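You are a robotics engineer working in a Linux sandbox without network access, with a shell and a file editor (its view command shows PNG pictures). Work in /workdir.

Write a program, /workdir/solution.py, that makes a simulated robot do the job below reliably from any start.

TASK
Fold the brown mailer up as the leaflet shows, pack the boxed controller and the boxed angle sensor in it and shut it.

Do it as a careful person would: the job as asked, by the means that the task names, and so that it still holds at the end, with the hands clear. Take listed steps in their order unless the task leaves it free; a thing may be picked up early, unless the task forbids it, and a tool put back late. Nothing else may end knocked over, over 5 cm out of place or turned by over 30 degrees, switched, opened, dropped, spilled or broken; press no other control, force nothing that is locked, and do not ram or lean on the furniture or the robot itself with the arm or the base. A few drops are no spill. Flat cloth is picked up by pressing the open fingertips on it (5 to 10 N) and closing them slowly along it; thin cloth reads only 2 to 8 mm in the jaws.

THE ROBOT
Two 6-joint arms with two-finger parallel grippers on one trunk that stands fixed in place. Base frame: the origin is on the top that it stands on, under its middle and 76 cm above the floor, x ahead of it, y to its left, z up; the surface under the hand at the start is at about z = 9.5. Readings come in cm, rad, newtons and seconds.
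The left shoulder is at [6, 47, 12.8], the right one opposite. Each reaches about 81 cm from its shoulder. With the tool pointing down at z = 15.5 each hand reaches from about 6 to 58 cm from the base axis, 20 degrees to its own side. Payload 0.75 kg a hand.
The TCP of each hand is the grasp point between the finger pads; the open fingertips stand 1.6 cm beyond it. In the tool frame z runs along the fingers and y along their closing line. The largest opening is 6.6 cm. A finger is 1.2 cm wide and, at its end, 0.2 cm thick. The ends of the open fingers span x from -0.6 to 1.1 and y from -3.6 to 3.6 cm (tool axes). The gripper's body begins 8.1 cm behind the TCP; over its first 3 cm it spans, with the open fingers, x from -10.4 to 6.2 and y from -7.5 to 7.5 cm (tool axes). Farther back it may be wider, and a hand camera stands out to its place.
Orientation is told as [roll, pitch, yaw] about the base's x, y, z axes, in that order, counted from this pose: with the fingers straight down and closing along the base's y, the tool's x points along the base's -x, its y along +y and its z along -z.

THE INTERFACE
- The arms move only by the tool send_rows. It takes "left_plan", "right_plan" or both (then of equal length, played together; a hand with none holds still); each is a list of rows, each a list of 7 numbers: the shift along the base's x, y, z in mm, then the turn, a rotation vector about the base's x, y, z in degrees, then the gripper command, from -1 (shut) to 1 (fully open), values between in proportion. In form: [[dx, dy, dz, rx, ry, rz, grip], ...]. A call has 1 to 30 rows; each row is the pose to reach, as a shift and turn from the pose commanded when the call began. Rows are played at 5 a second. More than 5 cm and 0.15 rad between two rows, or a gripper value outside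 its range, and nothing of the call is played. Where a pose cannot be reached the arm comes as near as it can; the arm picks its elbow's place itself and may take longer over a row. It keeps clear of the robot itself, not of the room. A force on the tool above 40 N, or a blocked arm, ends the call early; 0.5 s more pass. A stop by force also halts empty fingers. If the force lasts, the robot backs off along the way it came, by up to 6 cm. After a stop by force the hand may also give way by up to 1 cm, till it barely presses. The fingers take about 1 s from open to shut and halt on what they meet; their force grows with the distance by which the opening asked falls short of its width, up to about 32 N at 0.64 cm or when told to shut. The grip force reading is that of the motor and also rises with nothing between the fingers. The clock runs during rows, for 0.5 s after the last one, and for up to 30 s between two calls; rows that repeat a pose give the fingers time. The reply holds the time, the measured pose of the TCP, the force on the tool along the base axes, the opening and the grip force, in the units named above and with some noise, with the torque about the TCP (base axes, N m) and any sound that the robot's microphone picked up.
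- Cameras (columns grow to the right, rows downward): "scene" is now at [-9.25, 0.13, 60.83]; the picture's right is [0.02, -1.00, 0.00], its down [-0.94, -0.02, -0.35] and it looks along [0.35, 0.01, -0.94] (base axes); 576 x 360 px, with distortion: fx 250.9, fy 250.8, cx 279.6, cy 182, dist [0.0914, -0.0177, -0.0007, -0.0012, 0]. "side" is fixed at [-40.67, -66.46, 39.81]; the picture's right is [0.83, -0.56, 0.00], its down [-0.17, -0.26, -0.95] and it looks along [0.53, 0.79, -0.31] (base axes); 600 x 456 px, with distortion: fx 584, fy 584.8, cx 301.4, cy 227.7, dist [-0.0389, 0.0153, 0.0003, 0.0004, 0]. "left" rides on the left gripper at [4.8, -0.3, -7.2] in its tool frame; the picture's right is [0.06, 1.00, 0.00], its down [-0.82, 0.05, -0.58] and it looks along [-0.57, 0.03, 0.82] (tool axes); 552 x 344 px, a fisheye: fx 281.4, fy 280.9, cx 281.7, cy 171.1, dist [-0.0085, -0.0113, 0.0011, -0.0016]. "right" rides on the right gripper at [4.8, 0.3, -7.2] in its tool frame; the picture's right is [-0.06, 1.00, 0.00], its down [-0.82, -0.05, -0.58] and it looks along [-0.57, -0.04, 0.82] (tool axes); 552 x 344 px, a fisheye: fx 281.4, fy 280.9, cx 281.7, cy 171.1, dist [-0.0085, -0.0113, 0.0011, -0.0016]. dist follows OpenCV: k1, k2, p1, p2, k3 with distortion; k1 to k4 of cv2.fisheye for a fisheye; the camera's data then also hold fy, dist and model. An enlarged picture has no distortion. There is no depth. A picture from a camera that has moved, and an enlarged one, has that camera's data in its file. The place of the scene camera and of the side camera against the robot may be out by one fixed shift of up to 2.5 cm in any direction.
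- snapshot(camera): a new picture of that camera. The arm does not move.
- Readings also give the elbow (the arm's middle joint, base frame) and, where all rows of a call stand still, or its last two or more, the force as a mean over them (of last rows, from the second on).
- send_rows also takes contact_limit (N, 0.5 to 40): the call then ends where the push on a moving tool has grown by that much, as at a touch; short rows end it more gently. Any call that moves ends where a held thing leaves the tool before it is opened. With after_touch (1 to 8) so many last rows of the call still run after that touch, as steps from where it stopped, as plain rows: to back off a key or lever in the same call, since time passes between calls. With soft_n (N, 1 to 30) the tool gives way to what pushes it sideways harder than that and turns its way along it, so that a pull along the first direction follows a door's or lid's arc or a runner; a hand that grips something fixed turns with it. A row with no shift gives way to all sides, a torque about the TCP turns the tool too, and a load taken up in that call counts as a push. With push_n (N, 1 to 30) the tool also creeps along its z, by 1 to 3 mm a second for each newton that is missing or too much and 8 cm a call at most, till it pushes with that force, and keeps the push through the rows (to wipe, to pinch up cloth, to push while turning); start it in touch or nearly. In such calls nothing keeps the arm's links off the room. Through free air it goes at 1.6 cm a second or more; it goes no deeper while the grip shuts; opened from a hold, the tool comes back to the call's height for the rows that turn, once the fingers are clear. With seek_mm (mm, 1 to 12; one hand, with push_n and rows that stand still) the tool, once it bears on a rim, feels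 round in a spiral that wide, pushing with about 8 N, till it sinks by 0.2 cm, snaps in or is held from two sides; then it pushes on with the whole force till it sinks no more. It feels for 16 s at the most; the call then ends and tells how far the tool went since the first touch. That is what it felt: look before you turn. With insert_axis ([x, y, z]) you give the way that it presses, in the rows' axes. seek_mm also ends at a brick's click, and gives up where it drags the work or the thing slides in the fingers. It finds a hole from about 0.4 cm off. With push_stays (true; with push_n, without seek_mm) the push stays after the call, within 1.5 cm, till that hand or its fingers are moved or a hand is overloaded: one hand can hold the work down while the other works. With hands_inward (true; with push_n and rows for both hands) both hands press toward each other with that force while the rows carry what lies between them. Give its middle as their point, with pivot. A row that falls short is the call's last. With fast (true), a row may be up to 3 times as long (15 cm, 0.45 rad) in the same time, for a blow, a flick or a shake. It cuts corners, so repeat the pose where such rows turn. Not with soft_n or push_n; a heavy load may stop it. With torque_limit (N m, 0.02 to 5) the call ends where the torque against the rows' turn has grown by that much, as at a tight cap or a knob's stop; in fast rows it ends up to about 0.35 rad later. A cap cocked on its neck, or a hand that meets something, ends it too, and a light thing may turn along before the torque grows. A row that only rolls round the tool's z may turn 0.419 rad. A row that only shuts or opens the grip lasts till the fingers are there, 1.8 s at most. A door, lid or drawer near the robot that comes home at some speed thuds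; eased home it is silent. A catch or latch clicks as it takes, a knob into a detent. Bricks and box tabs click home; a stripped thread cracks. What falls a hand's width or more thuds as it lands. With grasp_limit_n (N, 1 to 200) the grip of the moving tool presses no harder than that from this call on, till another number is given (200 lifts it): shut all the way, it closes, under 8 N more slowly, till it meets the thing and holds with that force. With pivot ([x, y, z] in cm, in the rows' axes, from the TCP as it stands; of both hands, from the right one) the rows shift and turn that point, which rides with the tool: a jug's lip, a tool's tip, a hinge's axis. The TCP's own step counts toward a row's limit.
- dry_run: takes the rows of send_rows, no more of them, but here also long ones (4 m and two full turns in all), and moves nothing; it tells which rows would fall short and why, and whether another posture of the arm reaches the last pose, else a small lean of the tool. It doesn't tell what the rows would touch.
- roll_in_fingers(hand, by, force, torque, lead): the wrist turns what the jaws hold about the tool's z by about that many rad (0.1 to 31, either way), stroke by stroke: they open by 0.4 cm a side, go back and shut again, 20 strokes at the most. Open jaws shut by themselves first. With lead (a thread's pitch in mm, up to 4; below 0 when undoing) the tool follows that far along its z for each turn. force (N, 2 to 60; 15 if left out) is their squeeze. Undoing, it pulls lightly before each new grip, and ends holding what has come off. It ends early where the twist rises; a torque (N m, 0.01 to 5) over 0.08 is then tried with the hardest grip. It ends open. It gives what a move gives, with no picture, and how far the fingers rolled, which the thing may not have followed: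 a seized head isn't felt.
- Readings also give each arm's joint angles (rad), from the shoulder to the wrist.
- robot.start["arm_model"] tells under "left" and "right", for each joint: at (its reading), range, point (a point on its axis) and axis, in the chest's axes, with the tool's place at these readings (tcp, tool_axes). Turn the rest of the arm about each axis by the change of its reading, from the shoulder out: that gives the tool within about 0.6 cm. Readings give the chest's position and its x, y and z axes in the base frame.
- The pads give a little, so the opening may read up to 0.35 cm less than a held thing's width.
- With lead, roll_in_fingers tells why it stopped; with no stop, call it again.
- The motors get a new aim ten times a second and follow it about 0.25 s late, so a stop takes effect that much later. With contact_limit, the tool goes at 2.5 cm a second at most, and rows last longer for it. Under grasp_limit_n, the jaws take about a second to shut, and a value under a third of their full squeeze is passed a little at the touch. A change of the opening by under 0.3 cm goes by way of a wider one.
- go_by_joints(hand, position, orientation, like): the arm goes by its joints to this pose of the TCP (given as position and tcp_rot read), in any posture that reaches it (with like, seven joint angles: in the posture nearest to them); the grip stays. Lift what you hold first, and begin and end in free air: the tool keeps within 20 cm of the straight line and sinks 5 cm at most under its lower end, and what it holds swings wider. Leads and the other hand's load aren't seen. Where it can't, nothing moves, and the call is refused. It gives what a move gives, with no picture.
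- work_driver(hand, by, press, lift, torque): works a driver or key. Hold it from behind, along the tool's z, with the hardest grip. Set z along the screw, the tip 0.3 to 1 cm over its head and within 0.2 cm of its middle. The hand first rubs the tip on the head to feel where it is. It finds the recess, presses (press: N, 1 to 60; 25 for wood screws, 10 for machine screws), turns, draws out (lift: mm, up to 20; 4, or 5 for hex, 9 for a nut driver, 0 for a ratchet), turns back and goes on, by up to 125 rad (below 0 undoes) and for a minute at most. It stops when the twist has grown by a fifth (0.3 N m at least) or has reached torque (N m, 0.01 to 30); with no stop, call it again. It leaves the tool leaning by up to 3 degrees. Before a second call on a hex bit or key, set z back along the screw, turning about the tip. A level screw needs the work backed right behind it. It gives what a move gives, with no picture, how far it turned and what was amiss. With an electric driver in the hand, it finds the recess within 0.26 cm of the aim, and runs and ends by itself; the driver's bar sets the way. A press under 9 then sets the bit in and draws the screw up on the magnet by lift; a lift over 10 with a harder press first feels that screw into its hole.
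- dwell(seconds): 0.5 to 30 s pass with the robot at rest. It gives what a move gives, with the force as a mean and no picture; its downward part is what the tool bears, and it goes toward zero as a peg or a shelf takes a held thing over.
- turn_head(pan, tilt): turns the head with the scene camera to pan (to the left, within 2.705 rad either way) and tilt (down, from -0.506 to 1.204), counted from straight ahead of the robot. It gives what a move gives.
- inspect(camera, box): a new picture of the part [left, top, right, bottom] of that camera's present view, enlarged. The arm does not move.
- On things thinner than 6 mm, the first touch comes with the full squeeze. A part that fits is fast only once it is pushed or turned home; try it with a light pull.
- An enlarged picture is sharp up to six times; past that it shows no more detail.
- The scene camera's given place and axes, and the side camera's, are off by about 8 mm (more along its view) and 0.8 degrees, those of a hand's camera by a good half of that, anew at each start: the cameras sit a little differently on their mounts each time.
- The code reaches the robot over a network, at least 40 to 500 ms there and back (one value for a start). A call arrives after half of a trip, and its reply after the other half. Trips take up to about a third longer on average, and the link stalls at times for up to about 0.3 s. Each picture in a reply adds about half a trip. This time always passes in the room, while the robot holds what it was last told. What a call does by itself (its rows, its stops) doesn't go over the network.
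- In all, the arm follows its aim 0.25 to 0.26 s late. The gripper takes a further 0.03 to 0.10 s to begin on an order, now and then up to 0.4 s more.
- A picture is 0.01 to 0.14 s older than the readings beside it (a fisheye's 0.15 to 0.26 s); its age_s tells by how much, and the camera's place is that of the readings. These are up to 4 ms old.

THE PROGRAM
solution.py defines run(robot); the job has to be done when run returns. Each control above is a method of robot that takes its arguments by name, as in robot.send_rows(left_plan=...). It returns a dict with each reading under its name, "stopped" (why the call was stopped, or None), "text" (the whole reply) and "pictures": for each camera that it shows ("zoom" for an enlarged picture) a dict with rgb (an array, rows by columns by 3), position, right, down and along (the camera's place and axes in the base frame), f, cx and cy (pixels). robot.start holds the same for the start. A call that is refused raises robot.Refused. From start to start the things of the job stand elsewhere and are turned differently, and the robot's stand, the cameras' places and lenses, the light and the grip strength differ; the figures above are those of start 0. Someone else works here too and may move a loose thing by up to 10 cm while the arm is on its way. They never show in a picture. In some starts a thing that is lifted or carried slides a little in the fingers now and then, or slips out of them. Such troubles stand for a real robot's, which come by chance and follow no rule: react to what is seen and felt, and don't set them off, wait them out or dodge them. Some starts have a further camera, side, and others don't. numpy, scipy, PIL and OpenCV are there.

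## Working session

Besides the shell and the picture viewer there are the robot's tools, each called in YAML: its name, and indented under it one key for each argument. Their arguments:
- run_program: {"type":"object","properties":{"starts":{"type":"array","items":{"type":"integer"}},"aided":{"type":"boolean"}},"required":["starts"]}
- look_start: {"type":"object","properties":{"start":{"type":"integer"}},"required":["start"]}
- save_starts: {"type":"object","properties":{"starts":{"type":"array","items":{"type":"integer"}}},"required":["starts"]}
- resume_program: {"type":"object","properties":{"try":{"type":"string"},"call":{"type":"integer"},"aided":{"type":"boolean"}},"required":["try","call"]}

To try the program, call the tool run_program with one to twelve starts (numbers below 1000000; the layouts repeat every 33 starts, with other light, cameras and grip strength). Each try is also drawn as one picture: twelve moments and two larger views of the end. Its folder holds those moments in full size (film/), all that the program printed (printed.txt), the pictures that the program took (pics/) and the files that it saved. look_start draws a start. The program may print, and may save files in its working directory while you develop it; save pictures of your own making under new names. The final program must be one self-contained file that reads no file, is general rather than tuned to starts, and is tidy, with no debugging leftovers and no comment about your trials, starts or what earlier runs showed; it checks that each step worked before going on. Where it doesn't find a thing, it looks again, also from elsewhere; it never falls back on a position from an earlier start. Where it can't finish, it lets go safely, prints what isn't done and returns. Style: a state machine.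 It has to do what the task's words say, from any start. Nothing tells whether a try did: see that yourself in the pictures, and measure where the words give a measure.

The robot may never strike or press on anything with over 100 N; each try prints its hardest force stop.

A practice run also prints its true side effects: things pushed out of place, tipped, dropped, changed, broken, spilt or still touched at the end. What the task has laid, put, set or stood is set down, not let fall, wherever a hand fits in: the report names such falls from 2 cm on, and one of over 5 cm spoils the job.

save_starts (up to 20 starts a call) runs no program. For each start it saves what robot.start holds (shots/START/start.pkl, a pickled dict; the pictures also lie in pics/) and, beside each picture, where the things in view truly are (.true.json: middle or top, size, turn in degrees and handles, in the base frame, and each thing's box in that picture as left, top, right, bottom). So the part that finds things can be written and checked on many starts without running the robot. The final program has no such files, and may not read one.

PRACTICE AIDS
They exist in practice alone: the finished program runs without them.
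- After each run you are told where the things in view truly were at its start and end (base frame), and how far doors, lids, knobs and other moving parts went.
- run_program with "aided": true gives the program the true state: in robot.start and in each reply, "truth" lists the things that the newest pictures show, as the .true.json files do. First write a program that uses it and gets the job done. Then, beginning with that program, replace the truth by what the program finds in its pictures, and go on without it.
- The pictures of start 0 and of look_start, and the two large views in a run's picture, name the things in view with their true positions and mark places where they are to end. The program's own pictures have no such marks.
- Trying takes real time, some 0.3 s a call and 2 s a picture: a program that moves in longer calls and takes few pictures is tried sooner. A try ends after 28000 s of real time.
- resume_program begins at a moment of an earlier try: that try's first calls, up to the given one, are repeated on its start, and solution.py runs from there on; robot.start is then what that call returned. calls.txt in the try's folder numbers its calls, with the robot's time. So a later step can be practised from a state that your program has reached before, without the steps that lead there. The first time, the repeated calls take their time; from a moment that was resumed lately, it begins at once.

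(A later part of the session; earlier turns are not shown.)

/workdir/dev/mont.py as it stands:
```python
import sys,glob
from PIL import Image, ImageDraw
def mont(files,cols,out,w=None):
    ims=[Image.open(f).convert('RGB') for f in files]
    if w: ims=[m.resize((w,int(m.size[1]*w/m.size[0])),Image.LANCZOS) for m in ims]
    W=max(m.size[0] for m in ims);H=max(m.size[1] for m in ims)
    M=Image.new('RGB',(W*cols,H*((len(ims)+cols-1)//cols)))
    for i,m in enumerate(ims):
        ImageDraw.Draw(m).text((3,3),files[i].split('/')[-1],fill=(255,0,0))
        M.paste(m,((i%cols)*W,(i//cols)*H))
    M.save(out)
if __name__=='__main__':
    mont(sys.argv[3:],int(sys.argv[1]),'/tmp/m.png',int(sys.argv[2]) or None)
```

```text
truly, at the end (base frame, cm): brown mailer middle [13.8, 15.9, 0.1], turned 169.0 degrees; boxed controller middle [10.5, 15.9, 1.3], turned -98.0 degrees; brown mailer inside top [13.7, 15.5, 0.3], turned 169.0 degrees; boxed angle sensor middle [16.7, 14.7, 1.2], turned -101.0 degrees; red motor switch middle [28.8, -21.0, 11.8], turned to 12.0 degrees (shut -12.0, open 12.0); black switch box middle [28.8, -21.0, 10.5], turned -90.0 degrees; brown mailer front wall middle [14.8, 20.9, 3.2], turned to 85.0 degrees (shut 90.0, open 0.0); grey spares tray middle [10.5, -22.7, 0.5], turned -61.0 degrees; brown mailer lid middle [13.8, 15.9, 6.2], turned to 91.4 degrees (shut 90.0, open 0.0); brown mailer tuck flap middle [14.7, 20.5, 3.1], turned to 88.1 degrees (shut 90.0, open 0.0); brown mailer left wall top middle [21.6, 14.3, 6.4], turned to 91.9 degrees (shut 90.0, open 0.0); red battery lead middle [34.3, -5.0, 12.0]; brown mailer left front ear middle [22.1, 17.3, 3.3], turned to 89.4 degrees (shut 90.0, open 0.0); brown mailer right wall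 top middle [6.0, 17.5, 6.4], turned to 91.6 degrees (shut 90.0, open 0.0); brown mailer left lid wing middle [20.7, 14.4, 3.9], turned to 93.4 degrees (shut 90.0, open 0.0); brown mailer right front ear middle [6.6, 20.4, 3.3], turned to 89.4 degrees (shut 90.0, open 0.0)
truly, parts that move: yellow pointer turns from 0 (shut) to 140 (open) degrees: 97 at the start, 97 to 97 on the way, 97 at the end; long rod turns from 0 (shut) to 97 (open) degrees: 97 at the start, 97 to 97 on the way, 97 at the end; red motor switch turns from -12 (shut) to 12 (open) degrees: 12 at the start, 12 to 12 on the way, 12 at the end; brown mailer back wall turns from 90 (shut) to 0 (open) degrees: -0 at the start, -0.1 to 160.1 on the way, 91.2 at the end; brown mailer right back ear turns from 90 (shut) to 0 (open) degrees: 0 at the start, -59.4 to 160.8 on the way, 89.4 at the end; brown mailer front wall turns from 90 (shut) to 0 (open) degrees: 0 at the start, 0 to 103.8 on the way, 85 at the end; brown mailer right outer wall turns from 90 (shut) to 0 (open) degrees: -0 at the start, -0 to 90.4 on the way, 89.6 at the end; brown mailer left back ear turns from 90 (shut) to 0 (open) degrees: 0 at the start, -59.4 to 164.6 on the way, 89.4 at the end

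start 216: the program ran to its end; ended at 839 s after 362 calls; force stops 0; side effects: none; picture: runs/096_start216/film.png
truly, at the start (base frame, cm): brown mailer middle [10.4, 21.0, 0.1], turned -68.0 degrees; boxed controller middle [8.6, -22.5, 1.4], turned -96.0 degrees; brown mailer inside top [10.8, 21.2, 0.3], turned -68.0 degrees; boxed angle sensor middle [-0.1, -21.6, 1.4], turned -96.0 degrees; white motor wire middle [43.4, -46.7, 12.9]; yellow motor wire middle [43.8, -47.4, 12.4]; black sensor wire middle [46.6, -51.9, 15.7]; white sensor cable middle [36.1, -49.7, 11.2]; motor rig middle [45.3, -36.4, 20.3], turned -90.0 degrees; black crocodile clip middle [36.7, -39.5, 12.6], turned -90.0 degrees; wire-frame motor driver middle [42.6, -41.3, 11.4], turned -90.0 degrees; black crocodile clip middle [39.6, -37.1, 13.3], turned -90.0 degrees; black test lead middle [31.9, -44.3, 11.1]; yellow pointer middle [38.7, -34.0, 14.1], turned to 97.0 degrees (shut 0.0, open 140.0); long rod middle [46.8, -52.4, 32.3], turned to 97.0 degrees (shut 0.0, open 97.0); tyre dial middle [39.0, -33.7, 11.9], turned -90.0 degrees
truly, at the end (base frame, cm): brown mailer middle [14.6, 15.9, 0.1], turned 167.0 degrees; boxed controller middle [11.2, 16.0, 1.3], turned -101.0 degrees; brown mailer inside top [14.5, 15.5, 0.3], turned 167.0 degrees; boxed angle sensor middle [17.3, 14.8, 1.2], turned 76.0 degrees; red motor switch middle [28.8, -21.0, 11.8], turned to 12.0 degrees (shut -12.0, open 12.0); black switch box middle [28.8, -21.0, 10.5], turned -90.0 degrees; brown mailer front wall middle [15.8, 20.9, 3.2], turned to 84.0 degrees (shut 90.0, open 0.0); brown mailer lid middle [14.6, 15.9, 6.2], turned to 91.4 degrees (shut 90.0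, open 0.0); brown mailer tuck flap middle [15.7, 20.4, 3.1], turned to 88.1 degrees (shut 90.0, open 0.0); red battery lead middle [34.3, -5.0, 12.0]; brown mailer left wall top middle [22.4, 14.0, 6.4], turned to 92.2 degrees (shut 90.0, open 0.0); grey spares tray middle [4.4, -22.1, 0.5], turned -96.0 degrees; brown mailer left front ear middle [23.1, 17.0, 3.3], turned to 89.4 degrees (shut 90.0, open 0.0); brown mailer right wall top middle [6.9, 17.7, 6.4], turned to 93.4 degrees (shut 90.0, open 0.0); red supply lead middle [30.0, -35.0, 10.1]; brown mailer right front ear middle [7.6, 20.7, 3.3], turned to 89.4 degrees (shut 90.0, open 0.0)
truly, parts that move: yellow pointer turns from 0 (shut) to 140 (open) degrees: 97 at the start, 97 to 97 on the way, 97 at the end; long rod turns from 0 (shut) to 97 (open) degrees: 97 at the start, 97 to 97 on the way, 97 at the end; red motor switch turns from -12 (shut) to 12 (open) degrees: 12 at the start, 12 to 12 on the way, 12 at the end; brown mailer left lid wing turns from 90 (shut) to 0 (open) degrees: 0 at the start, 0 to 172 on the way, 94.1 at the end; brown mailer left back ear turns from 90 (shut) to 0 (open) degrees: 0 at the start, -55.4 to 160.6 on the way, 89.4 at the end; brown mailer back wall turns from 90 (shut) to 0 (open) degrees: -0 at the start, -0 to 158.6 on the way, 91.2 at the end; brown mailer lid turns from 90 (shut) to 0 (open) degrees: -0 at the start, -2.2 to 91.4 on the way, 91.4 at the end; brown mailer left outer wall turns from 90 (shut) to 0 (open) degrees: -0 at the start, -0.3 to 92 on the way, 89.6 at the end

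start 217: the program ran to its end; ended at 722 s after 355 calls; force stops 0; side effects: none; picture: runs/096_start217/film.png
truly, at the start (base frame, cm): brown mailer middle [0.9, 15.8, 0.1], turned -67.0 degrees; boxed controller middle [2.6, -15.7, 1.4], turned -12.0 degrees; brown mailer inside top [1.3, 16.0, 0.3], turned -67.0 degrees; boxed angle sensor middle [0.8, -24.2, 1.4], turned -12.0 degrees; black test lead middle [26.9, -39.3, 11.1]; white sensor cable middle [31.1, -44.7, 11.2]; black crocodile clip middle [31.7, -34.5, 12.6], turned -90.0 degrees; white motor wire middle [38.4, -41.7, 12.9]; black crocodile clip middle [34.6, -32.1, 13.3], turned -90.0 degrees; yellow motor wire middle [38.8, -42.4, 12.4]; wire-frame motor driver middle [37.6, -36.3, 11.4], turned -90.0 degrees; yellow pointer middle [33.7, -29.0, 14.1], turned to 97.0 degrees (shut 0.0, open 140.0); black sensor wire middle [41.6, -46.9, 15.7]; motor rig middle [40.3, -31.4, 20.3], turned -90.0 degrees; red supply lead middle [25.0, -30.0, 10.1]; tyre dial middle [34.0, -28.7, 11.9], turned -90.0 degrees
truly, at the end (base frame, cm): brown mailer middle [13.2, 14.6, 0.1], turned 167.0 degrees; boxed controller middle [10.1, 14.6, 1.3], turned 80.0 degrees; brown mailer inside top [13.1, 14.2, 0.3], turned 167.0 degrees; boxed angle sensor middle [16.2, 13.8, 1.2], turned -103.0 degrees; red motor switch middle [23.8, -16.0, 11.8], turned to 12.0 degrees (shut -12.0, open 12.0); black switch box middle [23.8, -16.0, 10.5], turned -90.0 degrees; red supply lead middle [25.0, -30.0, 10.1]; black battery lead middle [35.1, -17.7, 13.5]; yellow pointer middle [33.7, -29.0, 14.1], turned to 97.0 degrees (shut 0.0, open 140.0); loose-ended white wire middle [35.4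, -22.4, 12.0]; brown mailer front wall middle [14.3, 19.7, 3.2], turned to 82.7 degrees (shut 90.0, open 0.0); red battery lead middle [29.3, 0.0, 12.0]; brown mailer tuck flap middle [14.2, 19.1, 3.1], turned to 88.0 degrees (shut 90.0, open 0.0); brown mailer lid middle [13.2, 14.6, 6.2], turned to 91.4 degrees (shut 90.0, open 0.0); red crocodile clip middle [35.9, -2.8, 20.3], turned -85.0 degrees; brown mailer left wall top middle [20.9, 12.8, 6.4], turned to 77.2 degrees (shut 90.0, open 0.0)
truly, parts that move: yellow pointer turns from 0 (shut) to 140 (open) degrees: 97 at the start, 97 to 97 on the way, 97 at the end; red motor switch turns from -12 (shut) to 12 (open) degrees: 12 at the start, 12 to 12 on the way, 12 at the end; brown mailer tuck flap turns from 90 (shut) to 0 (open) degrees: -0 at the start, -3.6 to 105.6 on the way, 88 at the end; brown mailer left lid wing turns from 90 (shut) to 0 (open) degrees: 0 at the start, 0 to 172 on the way, 93.2 at the end; brown mailer lid turns from 90 (shut) to 0 (open) degrees: -0 at the start, -1.7 to 91.5 on the way, 91.4 at the end; brown mailer left back ear turns from 90 (shut) to 0 (open) degrees: 0 at the start, -43.1 to 158.3 on the way, 89.4 at the end; brown mailer back wall turns from 90 (shut) to 0 (open) degrees: -0 at the start, -0 to 155.8 on the way, 91.2 at the end; brown mailer left outer wall turns from 90 (shut) to 0 (open) degrees: -0 at the start, -0.5 to 91.5 on the way, 89.7 at the end

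start 218: the program ran to its end; ended at 818 s after 363 calls; force stops 0; side effects: none; picture: runs/096_start218/film.png
truly, at the start (base frame, cm): brown mailer middle [6.0, 22.7, 0.1], turned -51.0 degrees; boxed controller middle [16.5, -8.5, 1.4], turned 11.0 degrees; brown mailer inside top [6.4, 23.0, 0.3], turned -51.0 degrees; boxed angle sensor middle [18.2, -17.0, 1.4], turned 11.0 degrees; black sensor wire middle [46.6, -41.9, 15.7]; white sensor cable middle [36.1, -39.7, 11.2]; yellow motor wire middle [43.8, -37.4, 12.4]; white motor wire middle [43.4, -36.7, 12.9]; long rod middle [46.8, -42.4, 32.3], turned to 97.0 degrees (shut 0.0, open 97.0); motor rig middle [45.3, -26.4, 20.3], turned -90.0 degrees; black test lead middle [31.9, -34.3, 11.1]; wire-frame motor driver middle [42.6, -31.3, 11.4], turned -90.0 degrees; black crocodile clip middle [36.7, -29.5, 12.6], turned -90.0 degrees; black crocodile clip middle [39.6, -27.1, 13.3], turned -90.0 degrees; yellow pointer middle [38.7, -24.0, 14.1], turned to 97.0 degrees (shut 0.0, open 140.0); grey mouse cable middle [50.4, -54.7, 0.5]
truly, at the end (base frame, cm): brown mailer middle [14.2, 16.4, 0.1], turned 167.0 degrees; boxed controller middle [11.0, 16.5, 1.3], turned -100.0 degrees; brown mailer inside top [14.1, 16.0, 0.3], turned 167.0 degrees; boxed angle sensor middle [17.0, 15.1, 1.2], turned -102.0 degrees; red motor switch middle [28.8, -11.0, 11.8], turned to 12.0 degrees (shut -12.0, open 12.0); black switch box middle [28.8, -11.0, 10.5], turned -90.0 degrees; red supply lead middle [30.0, -25.0, 10.1]; grey spares tray middle [17.4, -12.6, 0.5], turned 11.0 degrees; brown mailer front wall middle [15.4, 21.5, 3.2], turned to 83.6 degrees (shut 90.0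, open 0.0); brown mailer lid middle [14.2, 16.4, 6.2], turned to 91.4 degrees (shut 90.0, open 0.0); brown mailer tuck flap middle [15.3, 21.0, 3.1], turned to 88.0 degrees (shut 90.0, open 0.0); brown mailer left wall top middle [22.0, 14.6, 6.4], turned to 88.6 degrees (shut 90.0, open 0.0); brown mailer right wall top middle [6.5, 18.2, 6.4], turned to 91.7 degrees (shut 90.0, open 0.0); brown mailer left front ear middle [22.7, 17.7, 3.3], turned to 89.4 degrees (shut 90.0, open 0.0); brown mailer right front ear middle [7.2, 21.2, 3.3], turned to 89.4 degrees (shut 90.0, open 0.0); yellow pointer middle [38.7, -24.0, 14.1], turned to 97.0 degrees (shut 0.0, open 140.0)
truly, parts that move: long rod turns from 0 (shut) to 97 (open) degrees: 97 at the start, 97 to 97 on the way, 97 at the end; yellow pointer turns from 0 (shut) to 140 (open) degrees: 97 at the start, 97 to 97 on the way, 97 at the end; red motor switch turns from -12 (shut) to 12 (open) degrees: 12 at the start, 12 to 12 on the way, 12 at the end; brown mailer lid turns from 90 (shut) to 0 (open) degrees: -0 at the start, -1.7 to 91.4 on the way, 91.4 at the end; brown mailer back wall turns from 90 (shut) to 0 (open) degrees: -0 at the start, -0 to 158.5 on the way, 91.2 at the end; brown mailer right lid wing turns from 90 (shut) to 0 (open) degrees: 0 at the start, 0 to 172 on the way, 92.3 at the end; brown mailer tuck flap turns from 90 (shut) to 0 (open) degrees: -0 at the start, -2.7 to 106.4 on the way, 88 at the end; brown mailer right back ear turns from 90 (shut) to 0 (open) degrees: 0 at the start, -53.9 to 163.2 on the way, 89.4 at the end

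start 219: the program ran to its end; ended at 881 s after 375 calls; force stops 0; side effects: none; picture: runs/096_start219/film.png
truly, at the start (base frame, cm): brown mailer middle [12.3, 13.7, 0.1], turned -84.0 degrees; boxed controller middle [15.9, -24.1, 1.4], turned -155.0 degrees; brown mailer inside top [12.7, 13.8, 0.3], turned -84.0 degrees; boxed angle sensor middle [12.2, -16.2, 1.4], turned -155.0 degrees; red battery lead middle [34.3, -5.0, 12.0]; red motor switch middle [28.8, -21.0, 11.8], turned to 12.0 degrees (shut -12.0, open 12.0); black switch box middle [28.8, -21.0, 10.5], turned -90.0 degrees; red crocodile clip middle [40.9, -7.8, 20.3], turned -85.0 degrees; lead battery middle [44.3, -8.1, 14.9], turned -85.0 degrees; black battery lead middle [40.1, -22.7, 13.5]; brown mailer tuck flap middle [35.5, 16.4, 0.1], turned to -0.0 degrees (shut 90.0, open 0.0); brown mailer lid middle [28.0, 15.5, 0.1], turned to -0.0 degrees (shut 90.0, open 0.0); brown mailer right lid wing middle [29.1, 6.1, 0.1], turned to 0.0 degrees (shut 90.0, open 0.0); loose-ended white wire middle [40.4, -27.4, 12.0]; grey usb plug middle [47.6, -19.5, 11.7], turned 75.0 degrees; brown mailer back wall middle [20.2, 14.6, 0.1], turned to -0.0 degrees (shut 90.0, open 0.0)
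truly, at the end (base frame, cm): brown mailer middle [14.2, 16.0, 0.1], turned 169.0 degrees; boxed controller middle [11.3, 16.0, 1.3], turned 85.0 degrees; brown mailer inside top [14.2, 15.6, 0.3], turned 169.0 degrees; boxed angle sensor middle [17.2, 15.1, 1.2], turned 79.0 degrees; red motor switch middle [28.8, -21.0, 11.8], turned to 12.0 degrees (shut -12.0, open 12.0); black switch box middle [28.8, -21.0, 10.5], turned -90.0 degrees; grey spares tray middle [14.1, -20.3, 0.5], turned -155.0 degrees; brown mailer front wall middle [15.2, 21.1, 3.2], turned to 83.4 degrees (shut 90.0, open 0.0); brown mailer lid middle [14.2, 16.0, 6.2], turned to 91.5 degrees (shut 90.0, open 0.0); brown mailer tuck flap middle [15.1, 20.6, 3.1], turned to 87.9 degrees (shut 90.0, open 0.0); brown mailer left wall top middle [22.0, 14.4, 6.4], turned to 91.1 degrees (shut 90.0, open 0.0); red battery lead middle [34.3, -5.0, 12.0]; brown mailer left front ear middle [22.6, 17.5, 3.3], turned to 89.4 degrees (shut 90.0, open 0.0); brown mailer right wall top middle [6.4, 17.5, 6.4], turned to 85.0 degrees (shut 90.0, open 0.0); brown mailer left lid wing middle [21.1, 14.5, 3.9], turned to 94.2 degrees (shut 90.0, open 0.0); brown mailer right front ear middle [7.0, 20.6, 3.3], turned to 89.4 degrees (shut 90.0, open 0.0)
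truly, parts that move: red motor switch turns from -12 (shut) to 12 (open) degrees: 12 at the start, 12 to 12 on the way, 12 at the end; brown mailer tuck flap turns from 90 (shut) to 0 (open) degrees: -0 at the start, -3 to 105.1 on the way, 87.9 at the end; brown mailer lid turns from 90 (shut) to 0 (open) degrees: -0 at the start, -1.2 to 91.5 on the way, 91.5 at the end; brown mailer right lid wing turns from 90 (shut) to 0 (open) degrees: 0 at the start, 0 to 172 on the way, 93.1 at the end; brown mailer back wall turns from 90 (shut) to 0 (open) degrees: -0 at the start, -0 to 158.3 on the way, 91.1 at the end; brown mailer right back ear turns from 90 (shut) to 0 (open) degrees: 0 at the start, -53.3 to 166 on the way, 89.4 at the end; brown mailer right inner wall turns from 90 (shut) to 0 (open) degrees: -0 at the start, -0 to 109.6 on the way, 94.3 at the end; brown mailer right wall top turns from 90 (shut) to 0 (open) degrees: -0 at the start, -0 to 99 on the way, 85 at the end

start 220: the program ran to its end; ended at 774 s after 372 calls; force stops 0; side effects: none; picture: runs/096_start220/film.png
truly, at the start (base frame, cm): brown mailer middle [10.0, 15.5, 0.1], turned -84.0 degrees; boxed controller middle [12.8, -26.4, 1.4], turned -146.0 degrees; brown mailer inside top [10.4, 15.5, 0.3], turned -84.0 degrees; boxed angle sensor middle [7.9, -19.2, 1.4], turned -146.0 degrees; red crocodile clip middle [40.9, -7.8, 20.3], turned -85.0 degrees; red battery lead middle [34.3, -5.0, 12.0]; red motor switch middle [28.8, -21.0, 11.8], turned to 12.0 degrees (shut -12.0, open 12.0); black switch box middle [28.8, -21.0, 10.5], turned -90.0 degrees; brown mailer tuck flap middle [33.2, 17.9, 0.1], turned to -0.0 degrees (shut 90.0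, open 0.0); lead battery middle [44.3, -8.1, 14.9], turned -85.0 degrees; brown mailer right lid wing middle [26.7, 7.7, 0.1], turned to 0.0 degrees (shut 90.0, open 0.0); black battery lead middle [40.1, -22.7, 13.5]; brown mailer lid middle [25.8, 17.1, 0.1], turned to -0.0 degrees (shut 90.0, open 0.0); grey usb cable middle [49.0, -1.1, 4.1]; brown mailer right back ear middle [18.8, 6.3, 0.1], turned to 0.0 degrees (shut 90.0, open 0.0); loose-ended white wire middle [40.4, -27.4, 12.0]
truly, at the end (base frame, cm): brown mailer middle [14.2, 15.7, 0.1], turned 168.0 degrees; boxed controller middle [10.9, 15.8, 1.3], turned 82.0 degrees; brown mailer inside top [14.1, 15.3, 0.3], turned 168.0 degrees; boxed angle sensor middle [17.0, 14.7, 1.2], turned 80.0 degrees; red motor switch middle [28.8, -21.0, 11.8], turned to 12.0 degrees (shut -12.0, open 12.0); black switch box middle [28.8, -21.0, 10.5], turned -90.0 degrees; grey spares tray middle [10.4, -22.9, 0.5], turned -146.0 degrees; brown mailer front wall middle [15.3, 20.8, 3.2], turned to 84.3 degrees (shut 90.0, open 0.0); brown mailer lid middle [14.2, 15.7, 6.2], turned to 91.4 degrees (shut 90.0, open 0.0); brown mailer tuck flap middle [15.2, 20.3, 3.1], turned to 88.1 degrees (shut 90.0, open 0.0); brown mailer left wall top middle [22.0, 14.1, 6.4], turned to 84.5 degrees (shut 90.0, open 0.0); brown mailer left front ear middle [22.6, 17.1, 3.3], turned to 89.4 degrees (shut 90.0, open 0.0); red battery lead middle [34.3, -5.0, 12.0]; brown mailer right wall top middle [6.4, 17.3, 6.4], turned to 94.1 degrees (shut 90.0, open 0.0); brown mailer left lid wing middle [21.2, 14.2, 3.9], turned to 93.3 degrees (shut 90.0, open 0.0); brown mailer right front ear middle [7.1, 20.3, 3.3], turned to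 89.4 degrees (shut 90.0, open 0.0)
truly, parts that move: red motor switch turns from -12 (shut) to 12 (open) degrees: 12 at the start, 12 to 12 on the way, 12 at the end; brown mailer tuck flap turns from 90 (shut) to 0 (open) degrees: -0 at the start, -2.8 to 105.1 on the way, 88.1 at the end; brown mailer right lid wing turns from 90 (shut) to 0 (open) degrees: 0 at the start, 0 to 172 on the way, 91.9 at the end; brown mailer lid turns from 90 (shut) to 0 (open) degrees: -0 at the start, -2.2 to 91.5 on the way, 91.4 at the end; brown mailer right back ear turns from 90 (shut) to 0 (open) degrees: 0 at the start, -50.2 to 161.3 on the way, 89.4 at the end; brown mailer back wall turns from 90 (shut) to 0 (open) degrees: -0 at the start, -0 to 157.7 on the way, 91.2 at the end; brown mailer left lid wing turns from 90 (shut) to 0 (open) degrees: 0 at the start, 0 to 172 on the way, 93.3 at the end; brown mailer left back ear turns from 90 (shut) to 0 (open) degrees: 0 at the start, -50.2 to 157.8 on the way, 89.4 at the end

start 221: the program ran to its end; ended at 757 s after 362 calls; force stops 0; side effects: none; picture: runs/096_start221/film.png
truly, at the start (base frame, cm): brown mailer middle [12.8, 19.5, 0.1], turned -120.0 degrees; boxed controller middle [3.7, -20.8, 1.4], turned 122.0 degrees; brown mailer inside top [13.1, 19.3, 0.3], turned -120.0 degrees; boxed angle sensor middle [11.1, -16.3, 1.4], turned 122.0 degrees; white motor wire middle [43.4, -46.7, 12.9]; yellow motor wire middle [43.8, -47.4, 12.4]; black sensor wire middle [46.6, -51.9, 15.7]; white sensor cable middle [36.1, -49.7, 11.2]; motor rig middle [45.3, -36.4, 20.3], turned -90.0 degrees; black crocodile clip middle [36.7, -39.5, 12.6], turned -90.0 degrees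; wire-frame motor driver middle [42.6, -41.3, 11.4], turned -90.0 degrees; black crocodile clip middle [39.6, -37.1, 13.3], turned -90.0 degrees; black test lead middle [31.9, -44.3, 11.1]; yellow pointer middle [38.7, -34.0, 14.1], turned to 97.0 degrees (shut 0.0, open 140.0); long rod middle [46.8, -52.4, 32.3], turned to 97.0 degrees (shut 0.0, open 97.0); tyre dial middle [39.0, -33.7, 11.9], turned -90.0 degrees
truly, at the end (base frame, cm): brown mailer middle [13.3, 16.0, 0.1], turned 168.0 degrees; boxed controller middle [10.6, 16.8, 1.3], turned -105.0 degrees; brown mailer inside top [13.2, 15.6, 0.3], turned 168.0 degrees; boxed angle sensor middle [16.2, 15.0, 1.2], turned 76.0 degrees; red motor switch middle [28.8, -21.0, 11.8], turned to 12.0 degrees (shut -12.0, open 12.0); black switch box middle [28.8, -21.0, 10.5], turned -90.0 degrees; brown mailer front wall middle [14.3, 21.1, 3.2], turned to 84.4 degrees (shut 90.0, open 0.0); grey spares tray middle [7.3, -18.6, 0.5], turned 122.0 degrees; brown mailer lid middle [13.3, 16.0, 6.2], turned to 91.4 degrees (shut 90.0, open 0.0); brown mailer tuck flap middle [14.2, 20.6, 3.1], turned to 88.1 degrees (shut 90.0, open 0.0); brown mailer left wall top middle [21.0, 14.4, 6.4], turned to 83.6 degrees (shut 90.0, open 0.0); red battery lead middle [34.3, -5.0, 12.0]; brown mailer left front ear middle [21.6, 17.4, 3.3], turned to 89.4 degrees (shut 90.0, open 0.0); brown mailer right wall top middle [5.5, 17.6, 6.4], turned to 94.1 degrees (shut 90.0, open 0.0); brown mailer left lid wing middle [20.2, 14.5, 3.9], turned to 91.8 degrees (shut 90.0, open 0.0); brown mailer right front ear middle [6.1, 20.6, 3.3], turned to 89.4 degrees (shut 90.0, open 0.0)
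truly, parts that move: yellow pointer turns from 0 (shut) to 140 (open) degrees: 97 at the start, 97 to 97 on the way, 97 at the end; long rod turns from 0 (shut) to 97 (open) degrees: 97 at the start, 97 to 97 on the way, 97 at the end; red motor switch turns from -12 (shut) to 12 (open) degrees: 12 at the start, 12 to 12 on the way, 12 at the end; brown mailer left outer wall turns from 90 (shut) to 0 (open) degrees: -0 at the start, -0.2 to 91.2 on the way, 89.6 at the end; brown mailer left wall top turns from 90 (shut) to 0 (open) degrees: -0 at the start, -0.5 to 96.9 on the way, 83.6 at the end; brown mailer left inner wall turns from 90 (shut) to 0 (open) degrees: -0 at the start, -0 to 99 on the way, 95.7 at the end; brown mailer left front ear turns from 90 (shut) to 0 (open) degrees: -0 at the start, -0 to 156.8 on the way, 89.4 at the end; brown mailer left back ear turns from 90 (shut) to 0 (open) degrees: 0 at the start, -49 to 158.3 on the way, 89.4 at the end

start 222: the program ran to its end; ended at 840 s after 410 calls; force stops 5, the hardest at 55 N; side effects: none; picture: runs/096_start222/film.png
truly, at the start (base frame, cm): brown mailer middle [7.1, 28.1, 0.1], turned -103.0 degrees; boxed controller middle [14.3, -19.5, 1.4], turned 169.0 degrees; brown mailer inside top [7.4, 28.0, 0.3], turned -103.0 degrees; boxed angle sensor middle [15.9, -10.9, 1.4], turned 169.0 degrees; black sensor wire middle [46.6, -41.9, 15.7]; white sensor cable middle [36.1, -39.7, 11.2]; yellow motor wire middle [43.8, -37.4, 12.4]; white motor wire middle [43.4, -36.7, 12.9]; long rod middle [46.8, -42.4, 32.3], turned to 97.0 degrees (shut 0.0, open 97.0); motor rig middle [45.3, -26.4, 20.3], turned -90.0 degrees; black test lead middle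 [31.9, -34.3, 11.1]; wire-frame motor driver middle [42.6, -31.3, 11.4], turned -90.0 degrees; black crocodile clip middle [36.7, -29.5, 12.6], turned -90.0 degrees; black crocodile clip middle [39.6, -27.1, 13.3], turned -90.0 degrees; mailer leaflet middle [48.4, 43.1, 13.3], turned -92.0 degrees; yellow pointer middle [38.7, -24.0, 14.1], turned to 97.0 degrees (shut 0.0, open 140.0)
truly, at the end (base frame, cm): brown mailer middle [9.7, 9.7, 0.1], turned 148.0 degrees; boxed controller middle [14.3, -19.5, 1.4], turned 169.0 degrees; brown mailer inside top [9.5, 9.4, 0.3], turned 148.0 degrees; boxed angle sensor middle [15.9, -10.9, 1.4], turned 169.0 degrees; red motor switch middle [28.8, -11.0, 11.8], turned to 12.0 degrees (shut -12.0, open 12.0); black switch box middle [28.8, -11.0, 10.5], turned -90.0 degrees; brown mailer left lid wing middle [15.4, 0.8, 11.1], turned to 0.9 degrees (shut 90.0, open 0.0); red supply lead middle [30.0, -25.0, 10.1]; grey spares tray middle [15.1, -15.3, 0.5], turned 169.0 degrees; brown mailer tuck flap middle [7.3, 5.8, 18.6], turned to -0.0 degrees (shut 90.0, open 0.0); yellow pointer middle [38.7, -24.0, 14.1], turned to 97.0 degrees (shut 0.0, open 140.0); brown mailer lid middle [7.2, 5.7, 11.1], turned to -0.1 degrees (shut 90.0, open 0.0); black test lead middle [31.9, -34.3, 11.1]; black crocodile clip middle [36.7, -29.5, 12.6], turned -90.0 degrees; black battery lead middle [40.1, -12.7, 13.5]; brown mailer front wall middle [12.5, 14.2, 3.2], turned to 82.9 degrees (shut 90.0, open 0.0)
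truly, parts that move: long rod turns from 0 (shut) to 97 (open) degrees: 97 at the start, 97 to 97 on the way, 97 at the end; yellow pointer turns from 0 (shut) to 140 (open) degrees: 97 at the start, 97 to 97 on the way, 97 at the end; red motor switch turns from -12 (shut) to 12 (open) degrees: 12 at the start, 12 to 12 on the way, 12 at the end; brown mailer back wall turns from 90 (shut) to 0 (open) degrees: -0 at the start, -0 to 157 on the way, 91.1 at the end; brown mailer left back ear turns from 90 (shut) to 0 (open) degrees: 0 at the start, -47.8 to 154.5 on the way, 89.4 at the end; brown mailer lid turns from 90 (shut) to 0 (open) degrees: -0 at the start, -0.7 to 9.5 on the way, -0.1 at the end; brown mailer left lid wing turns from 90 (shut) to 0 (open) degrees: 0 at the start, 0 to 1.4 on the way, 0.9 at the end; brown mailer left outer wall turns from 90 (shut) to 0 (open) degrees: -0 at the start, -0.7 to 91.8 on the way, 89.6 at the end
bring_to_edge: the move was stopped: stopped in row 8 (left hand): the force on the tool passed its limit at 40 N (the readings are from after the stop); the commanded pose is now the measured one
lock_side: the right wall is not doubled
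fold_ear: the move was stopped: stopped in row 21 (left hand): the force on the tool passed its limit at 41 N (the readings are from after the stop); the commanded pose is now the measured one
fold_ear: the move was stopped: stopped in row 14 (left hand): the force on the tool passed its limit at 43 N (the readings are from after the stop); the commanded pose is now the measured one
fold_ear: the move was stopped: stopped in row 22 (left hand): the force on the tool passed its limit at 43 N (the readings are from after the stop); the commanded pose is now the measured one
fold_ear: the move was stopped: stopped in row 4 (left hand): the force on the tool passed its limit at 55 N (the readings are from after the stop); the commanded pose is now the measured one
raise_side: the right outer wall stays at 2 degrees
Not done: fold the side walls, pack both boxed parts, fold the wings and the tuck flap, shut the lid
```

```bash
cd /workdir && cat dev/devtail.py | head -120; awk '{printf "%s:%s:%s ", $1,$2,substr($4,1,4)}' runs/096_start222/calls.txt | cut -c1-200; ls runs/096_start222/pics | grep png | tr '\n' ' '
```

```text
# ======== development harness (not part of the final program)
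import pickle, glob, os, time, traceback
np.set_printoptions(precision=2, suppress=True, linewidth=170)
class Tap:
    def __init__(s, r): s.r = r; s.start = r.start; s.Refused = r.Refused; s.t = r.start['time_s']; s.truth = {}; s.n = 0; s.f = open('log.txt', 'w'); s.note(r.start)
    def note(s, rep):
        s.t = rep['time_s'] + s.__dict__.get('dt', 0) if 'time_s' in rep else s.t
        if rep.get('truth') and rep.get('pictures'): s.truth.update({t['name']: dict(t, t=s.n) for t in rep['truth'] if 'boxed' in t['name'] or 'mailer' in t['name']})
        ex = [l for l in rep.get('text', '').split('\n') if l and not l.startswith(('left_', 'right_', 'time_s', 'chest', 'head', 'left joints', 'right joints', 'stops so'))]
        if ex and 'left_position' in rep: s.say('TEXT', ex)
    def say(s, *a): print('%.0f #%d' % (s.t, s.n), *a, file=s.f, flush=True)
    def __getattr__(s, k):
        def f(**a):
            s.n += 1; rep = getattr(s.r, k)(**a); s.note(rep); return rep
        return f
def short(n): return ''.join(w[0] for w in n.split()).upper() + ('i' if 'wing' in n else '')
def compare(tap, m, tag, since=0):
    T = {k: v for k, v in tap.truth.items() if v['t'] > since}; t = T.get('brown mailer')
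    o = 'at %s yaw %.1f' % (m.origin, m.yaw) + (' err %s %.1f tilt %s' % (m.origin - t['centre'], wrap(m.yaw - t['yaw']), t['tilt']) if t else '')
    for n, a in m.fold.items():
        b = T.get('brown mailer ' + n, {}).get('now')
        if abs(a) > 4 or (b is not None and abs(b) > 4): o += ' %s %.0f' % (short(n), a) + ('' if b is None else '/%.0f' % b)
    tap.say(tag, o)
def run(robot):
    tap = Tap(robot); job, state = Job(tap), 'wake'; S = {}; t0 = time.time(); G = globals(); os.makedirs('looks', exist_ok=True)
    def pack(): return copy.deepcopy((state, tap.n, {k: v for k, v in job.__dict__.items() if k not in ('robot', 'hands', 'eyes', 'find_inside')}, job.hands.arms, {k: v for k, v in job.eyes.__dict__.items() if k not in ('robot', 'hands') and not callable(v)}))
    class P(pickle.Pickler):
        def reducer_override(s, o): return (dict, ([('__c', type(o).__name__), ('d', {k: v for k, v in o.__dict__.items() if k not in ('layers', 'logs')})],)) if type(o).__name__ in ('Mailer', 'Arm', 'Pose', 'View', 'Parcel') else NotImplemented
    def thaw(o):
        if isinstance(o, dict) and '__c' in o: x = object.__new__(G[o['__c']]); x.__dict__.update(thaw(o['d'])); return x
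        return {k: thaw(v) for k, v in o.items()} if isinstance(o, dict) else type(o)(thaw(v) for v in o) if isinstance(o, (list, tuple)) else o
    if tap.t > 0.2:
        S = pickle.load(open(RESUME(robot) if callable(RESUME) else '/workdir/runs/%s/state.pkl' % RESUME.split('@')[0], 'rb')); k = min(S, key=lambda k: abs(k - tap.t) if callable(RESUME) else abs(S[k][1] - int(RESUME.split('@')[1]))); S = {a: thaw(b) for a, b in S.items() if a <= k}
        state, tap.n, a, arms, e = copy.deepcopy(S[k]); job.__dict__.update(a); job.hands.arms.update(arms); job.hands.holder = job.hold and job.hold[0]; job.tries = collections.Counter(job.tries); job.eyes.__dict__.update(e); state = STATE or state
        tap.say('resumed', k, state); tap.t = k if not callable(RESUME) else tap.t; tap.dt = tap.t - robot.start['time_s']
    G['SAY'] = tap.say
    def show(tag, *hs):
        for h in hs or HANDS:
            a = job.hands[h]; tap.say(' ', tag, h[0], 'tip', a.pose.tip, 'err', a.pose.tip - a.aim.tip, 'rot', turn_vector(a.pose.axes @ a.aim.axes.T), 'F', a.force, 'w', a.width)
    G['SHOW'] = show
    refine = job.eyes.refine
    def refined(m, views, *a, **k):
        r = refine(m, views, *a, **k); compare(tap, r[0], '  look %d %.2f' % r[1:3], tap.n - len(views) - 1)
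        P(open('looks/%03d.pkl' % tap.n, 'wb')).dump(dict(prior=m, views=views, args=a, found=r[0], truth={k: v for k, v in tap.truth.items() if v['t'] >= tap.n - len(views)})); return r
    job.eyes.refine = refined
    from_hand = job.eyes.from_hand
    def kept(hand):
        v = from_hand(hand); a = job.hands[hand].pose
        if state in ('pick', 'place'): P(open('looks/h%03d.pkl' % tap.n, 'wb')).dump(dict(view=v, pose=a, load=job.load, mailer=job.mailer))
        return v
    job.eyes.from_hand = kept
    find_inside = job.find_inside
    def told(name):
        r = find_inside(name); T = tap.truth; t = T.get('brown mailer'); k = 'boxed ' + name
        if t and k in T: tap.say('  true', name, np.subtract(T[k]['centre'], t['centre']) @ turn(t['yaw'] * Z), wrap(T[k]['yaw'] - t['yaw']), T[k]['tilt'])
        return r
    job.find_inside = told
    try:
        while state != 'done' and (state != STOP):
            S[tap.t] = pack(); tap.say('STATE', state)
            if hasattr(type(robot), 'keep'): robot.keep(tap.t, state)
            state = job.step(state) if hasattr(job, 'step') else getattr(job, state)()
        S[tap.t] = pack(); tap.say('END', state, 'cpu %.0f' % (time.time() - t0))
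        if hasattr(type(robot), 'keep'): robot.keep(tap.t, state)
    except Exception:
        tb = traceback.format_exc().splitlines(); m = 'EXC %s | %s' % (tb[-1], ' > '.join(l.split('line ')[1].replace(', in ', ':') for l in tb if l.startswith('  File'))); tap.say(m); hasattr(type(robot), 'keep') or print(m)
    finally:
        P(open('state.pkl', 'wb')).dump(S); tap.f.close()
def PEEK(job, tag, *cams):
    tap = job.robot; n = tap.n
    for c in cams or ('scene',): tap.snapshot(camera=c)
    T = {k: v for k, v in tap.truth.items() if v['t'] > n}; t = T.get('brown mailer')
    for k in ('boxed controller', 'boxed angle sensor'):
        if k in T and t and np.linalg.norm(np.subtract(T[k]['centre'], t['centre'])[:2]) < 9: tap.say('  PEEK', k, np.subtract(T[k]['centre'], t['centre']) @ turn(t['yaw'] * Z), wrap(T[k]['yaw'] - t['yaw']), T[k]['tilt'])
    tap.say('  PEEK', tag, t and (t['centre'], t['yaw'], t['tilt']), ' '.join('%s %.0f' % (short(k[13:]), v['now']) for k, v in T.items() if 'now' in v and abs(v['now']) > 3))
1:0.8:go_b 2:1.6:go_b 3:2.8:send 4:5.5:send 5:6.6:turn 6:6.7:snap 7:15.2:insp 8:17.3:send 9:17.3:snap 10:21.0:send 11:21.1:snap 12:25.2:send 13:25.3:snap 14:33.0:send 15:33.0:snap 16:35.8:send 17:38.5
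000_left.png 000_right.png 000_scene.png 000_side.png 007_scene.png 008_zoom.png 011_left.png 014_left.png 016_left.png 019_left.png 024_right.png 027_right.png 030_right.png 034_zoom.png 035_scene.png 038_zoom.png 054_zoom.png 055_scene.png 056_zoom.png 060_zoom.png 067_zoom.png 071_zoom.png 076_zoom.png 087_zoom.png 093_zoom.png 101_zoom.png 115_zoom.png 119_zoom.png 128_zoom.png 132_zoom.png 137_zoom.png 145_left.png 146_zoom.png 152_left.png 153_zoom.png 164_left.png 165_zoom.png 169_zoom.png 195_zoom.png 198_zoom.png 208_zoom.png 211_zoom.png 217_zoom.png 224_left.png 225_zoom.png 231_left.png 232_zoom.png 233_scene.png 234_zoom.png 243_left.png 244_zoom.png 245_scene.png 246_zoom.png 268_zoom.png 271_zoom.png 277_zoom.png 284_left.png 285_zoom.png 301_zoom.png 305_zoom.png 310_zoom.png 317_left.png 318_zoom.png 334_zoom.png 338_zoom.png 343_zoom.png 344_scene.png 345_zoom.png 352_left.png 353_zoom.png 358_left.png 359_zoom.png 375_zoom.png 378_zoom.png 384_zoom.png 385_scene.png 386_zoom.png 393_left.png 394_zoom.png 408_zoom.png 411_zoom.png 416_zoom.png 417_scene.png 418_zoom.png 425_left.png 426_zoom.png 431_left.png 432_zoom.png 442_left.png 443_zoom.png 444_scene.png 445_zoom.png 
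```

View /workdir/runs/096_start222/film.png

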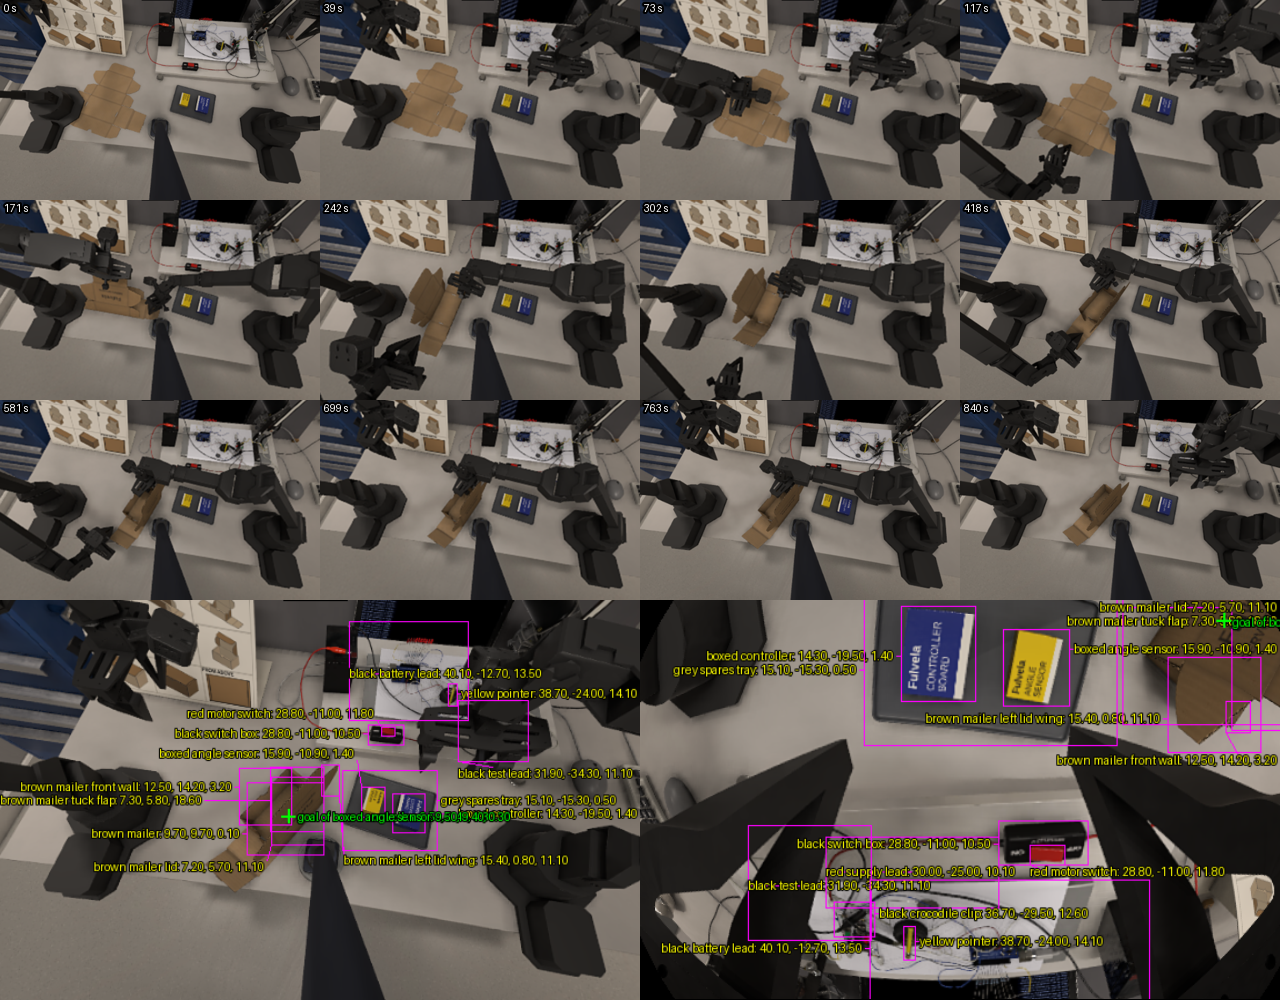

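```bash
cd /workdir && P=runs/096_start222/pics; python3 dev/mont.py 3 430 $P/217_zoom.png $P/224_left.png $P/231_left.png $P/232_zoom.png $P/234_zoom.png $P/243_left.png $P/244_zoom.png $P/246_zoom.png $P/268_zoom.png $P/277_zoom.png $P/284_left.png $P/285_zoom.png
```

```text
(no output)
```

View /tmp/m.png

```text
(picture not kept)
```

```bash
cd /workdir && cp solution.py /tmp/solution_095.py && cp -r src /tmp/src_095 && cat src/d_eyes.py | sed -n 55,150p; awk '$1>=185 && $1<=250 {printf "%s:%s:%s ", $1,$2,substr($4,1,4)}' runs/096_start222/calls.txt
```

```text
        def difference(a, b, pivot):
            rotation = a.axes @ b.axes.T
            return np.r_[a.position + rotation @ (pivot - b.position) - pivot, turn_vector(rotation)]

        def misfit(x):
            shift, spin, arms = unpack(x)
            terms = [difference(placed_scene.moved(shift, spin, mailer.origin), given_scene, given_scene.position)
                     / [1.2, 1.2, 1.2, 0.8, 0.8, 0.8]]
            for hand, own in arms.items():
                known = len(shifts[hand]) > 0
                terms += [own[:6] / JOINT_SPREAD, own[9:] / 0.45,
                          (own[6:9] - np.median(shifts[hand], 0)) / 0.07 if known else own[6:9] / 0.4]
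            for hand, joints, given, placed, pivot, weight in shots:
                expected = self.mounted(hand, given, joints, arms[hand][:6], arms[hand][6:])
                terms.append(weight @ difference(placed.moved(shift, spin, mailer.origin), expected, pivot))
                terms.append((forward(hand, joints + arms[hand][:6])[0] - forward(hand, joints)[0]) / 0.8)
            return np.concatenate(terms)

        result = least_squares(misfit, np.zeros(27), loss='soft_l1', f_scale=2, x_scale='jac')
        shift, spin, arms = unpack(result.x)
        for hand, own in arms.items():
            self.hands[hand].calibrate(own[:6])
            self.mount[hand] = own[6:]
        fix = difference(placed_scene.moved(shift, spin, mailer.origin), given_scene, given_scene.position)
        self.scene_fix = (fix[:3], fix[3:])
        return Mailer(mailer.origin + shift, mailer.yaw + spin[2])

    def refine(self, mailer, views, loose, held):
        """Fits the mailer's place and folds to the views; a hand's camera may be a little off its place."""
        names = [name for name in mailer.fold if name in loose or 'top' not in name]

        def build(x):
            guess = copy.copy(mailer)
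            guess.origin, guess.axes = mailer.origin + x[:3], turn(x[3:6]) @ mailer.axes
            guess.fold = {**mailer.fold, **{name: mailer.fold[name] + d for name, d in zip(names, x[9:])}}
            return guess, [view.moved(x[6:9], np.zeros(3)) if view.fisheye else view for view in views]

        sink, tilt = (0.4, 3) if held else (0.02, 0.1)
        spread = [1.5, 1.5, sink, tilt, tilt, 8, 0.2, 0.2, 0.2] + [loose.get(name, 1.5) for name in names]
        x, _, agree, share = fit(build, spread, (2.2, 1.6, 1.0, 0.6, 0.4, 0.3))
        return build(x)[0], agree, share

    def make_out(self, mailer, views, loose, held):
        """Adds an enlarged view from the head and fits the mailer; gives the share of edges that agree, and the fit."""
        frames = stacked_frames(mailer)
        views = views + [self.close(apply(frames[0][EDGE_PANEL], EDGE_POINT) + frames[1][EDGE_PANEL])]
        found, agree, share = self.refine(mailer, views, loose, held)
        for name in (name for name in loose if loose[name] >= 10):
            other = scan(found, views, name)
            if other is not found:
                results = (found, agree, share), self.refine(other, views, loose, held)
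                found, agree, share = results[int(results[1][2] > share - 0.01)]
        return share * (agree > 40), found

    def look(self, mailer, loose, hands=(), held=False, least=0.62):
        """The mailer as it now is, given how it was expected.

        `loose` tells by how much which folds may be off; those off by 10 or more are tried at every angle.
        `least` is the share of its edges that the pictures must bear out."""
        if not held:
            mailer = Mailer(mailer.origin, mailer.yaw).folded(mailer.fold)
        views = [self.from_hand(hand) for hand in hands]
        results = [self.make_out(mailer, views, loose, held)]
        if results[0][0] < 0.8:
            results.append(self.make_out(search(mailer, self.wide(), 14, 60), views, loose, held))
        share, found = max(results, key=lambda result: result[0])
        if share < least:
            raise Failed('the pictures do not show the mailer as it should be')
        return found
185:391.7:send 186:392.7:send 187:398.7:send 188:401.6:send 189:401.6:snap 190:401.8:insp 191:405.7:send 192:406.7:send 193:412.8:send 194:415.6:send 195:415.6:snap 196:415.8:insp 197:418.2:snap 198:419.5:insp 199:423.3:send 200:426.8:send 201:428.0:send 202:429.2:send 203:430.6:send 204:431.8:send 205:437.0:send 206:439.7:send 207:439.8:snap 208:439.9:insp 209:443.4:snap 210:444.8:insp 211:450.5:send 212:451.9:send 213:455.6:send 214:458.0:send 215:461.1:send 216:462.1:send 217:462.9:send 218:465.2:send 219:467.0:send 220:469.0:send 221:470.2:send 222:472.6:send 223:474.2:send 224:475.0:go_b 225:475.9:send 226:477.7:send 227:478.5:send 228:479.3:go_b 229:480.1:send 230:481.2:send 231:481.3:insp 232:487.9:send 233:490.2:send 234:490.3:insp 235:493.4:send 236:495.6:send 237:496.8:send 238:498.0:send 239:498.1:insp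 240:499.5:send 241:503.0:send 242:505.0:send 243:506.0:send 244:512.1:send 245:514.9:send 246:515.0:snap 247:515.2:insp 248:519.3:send 249:520.3:send 250:525.1:send 
```

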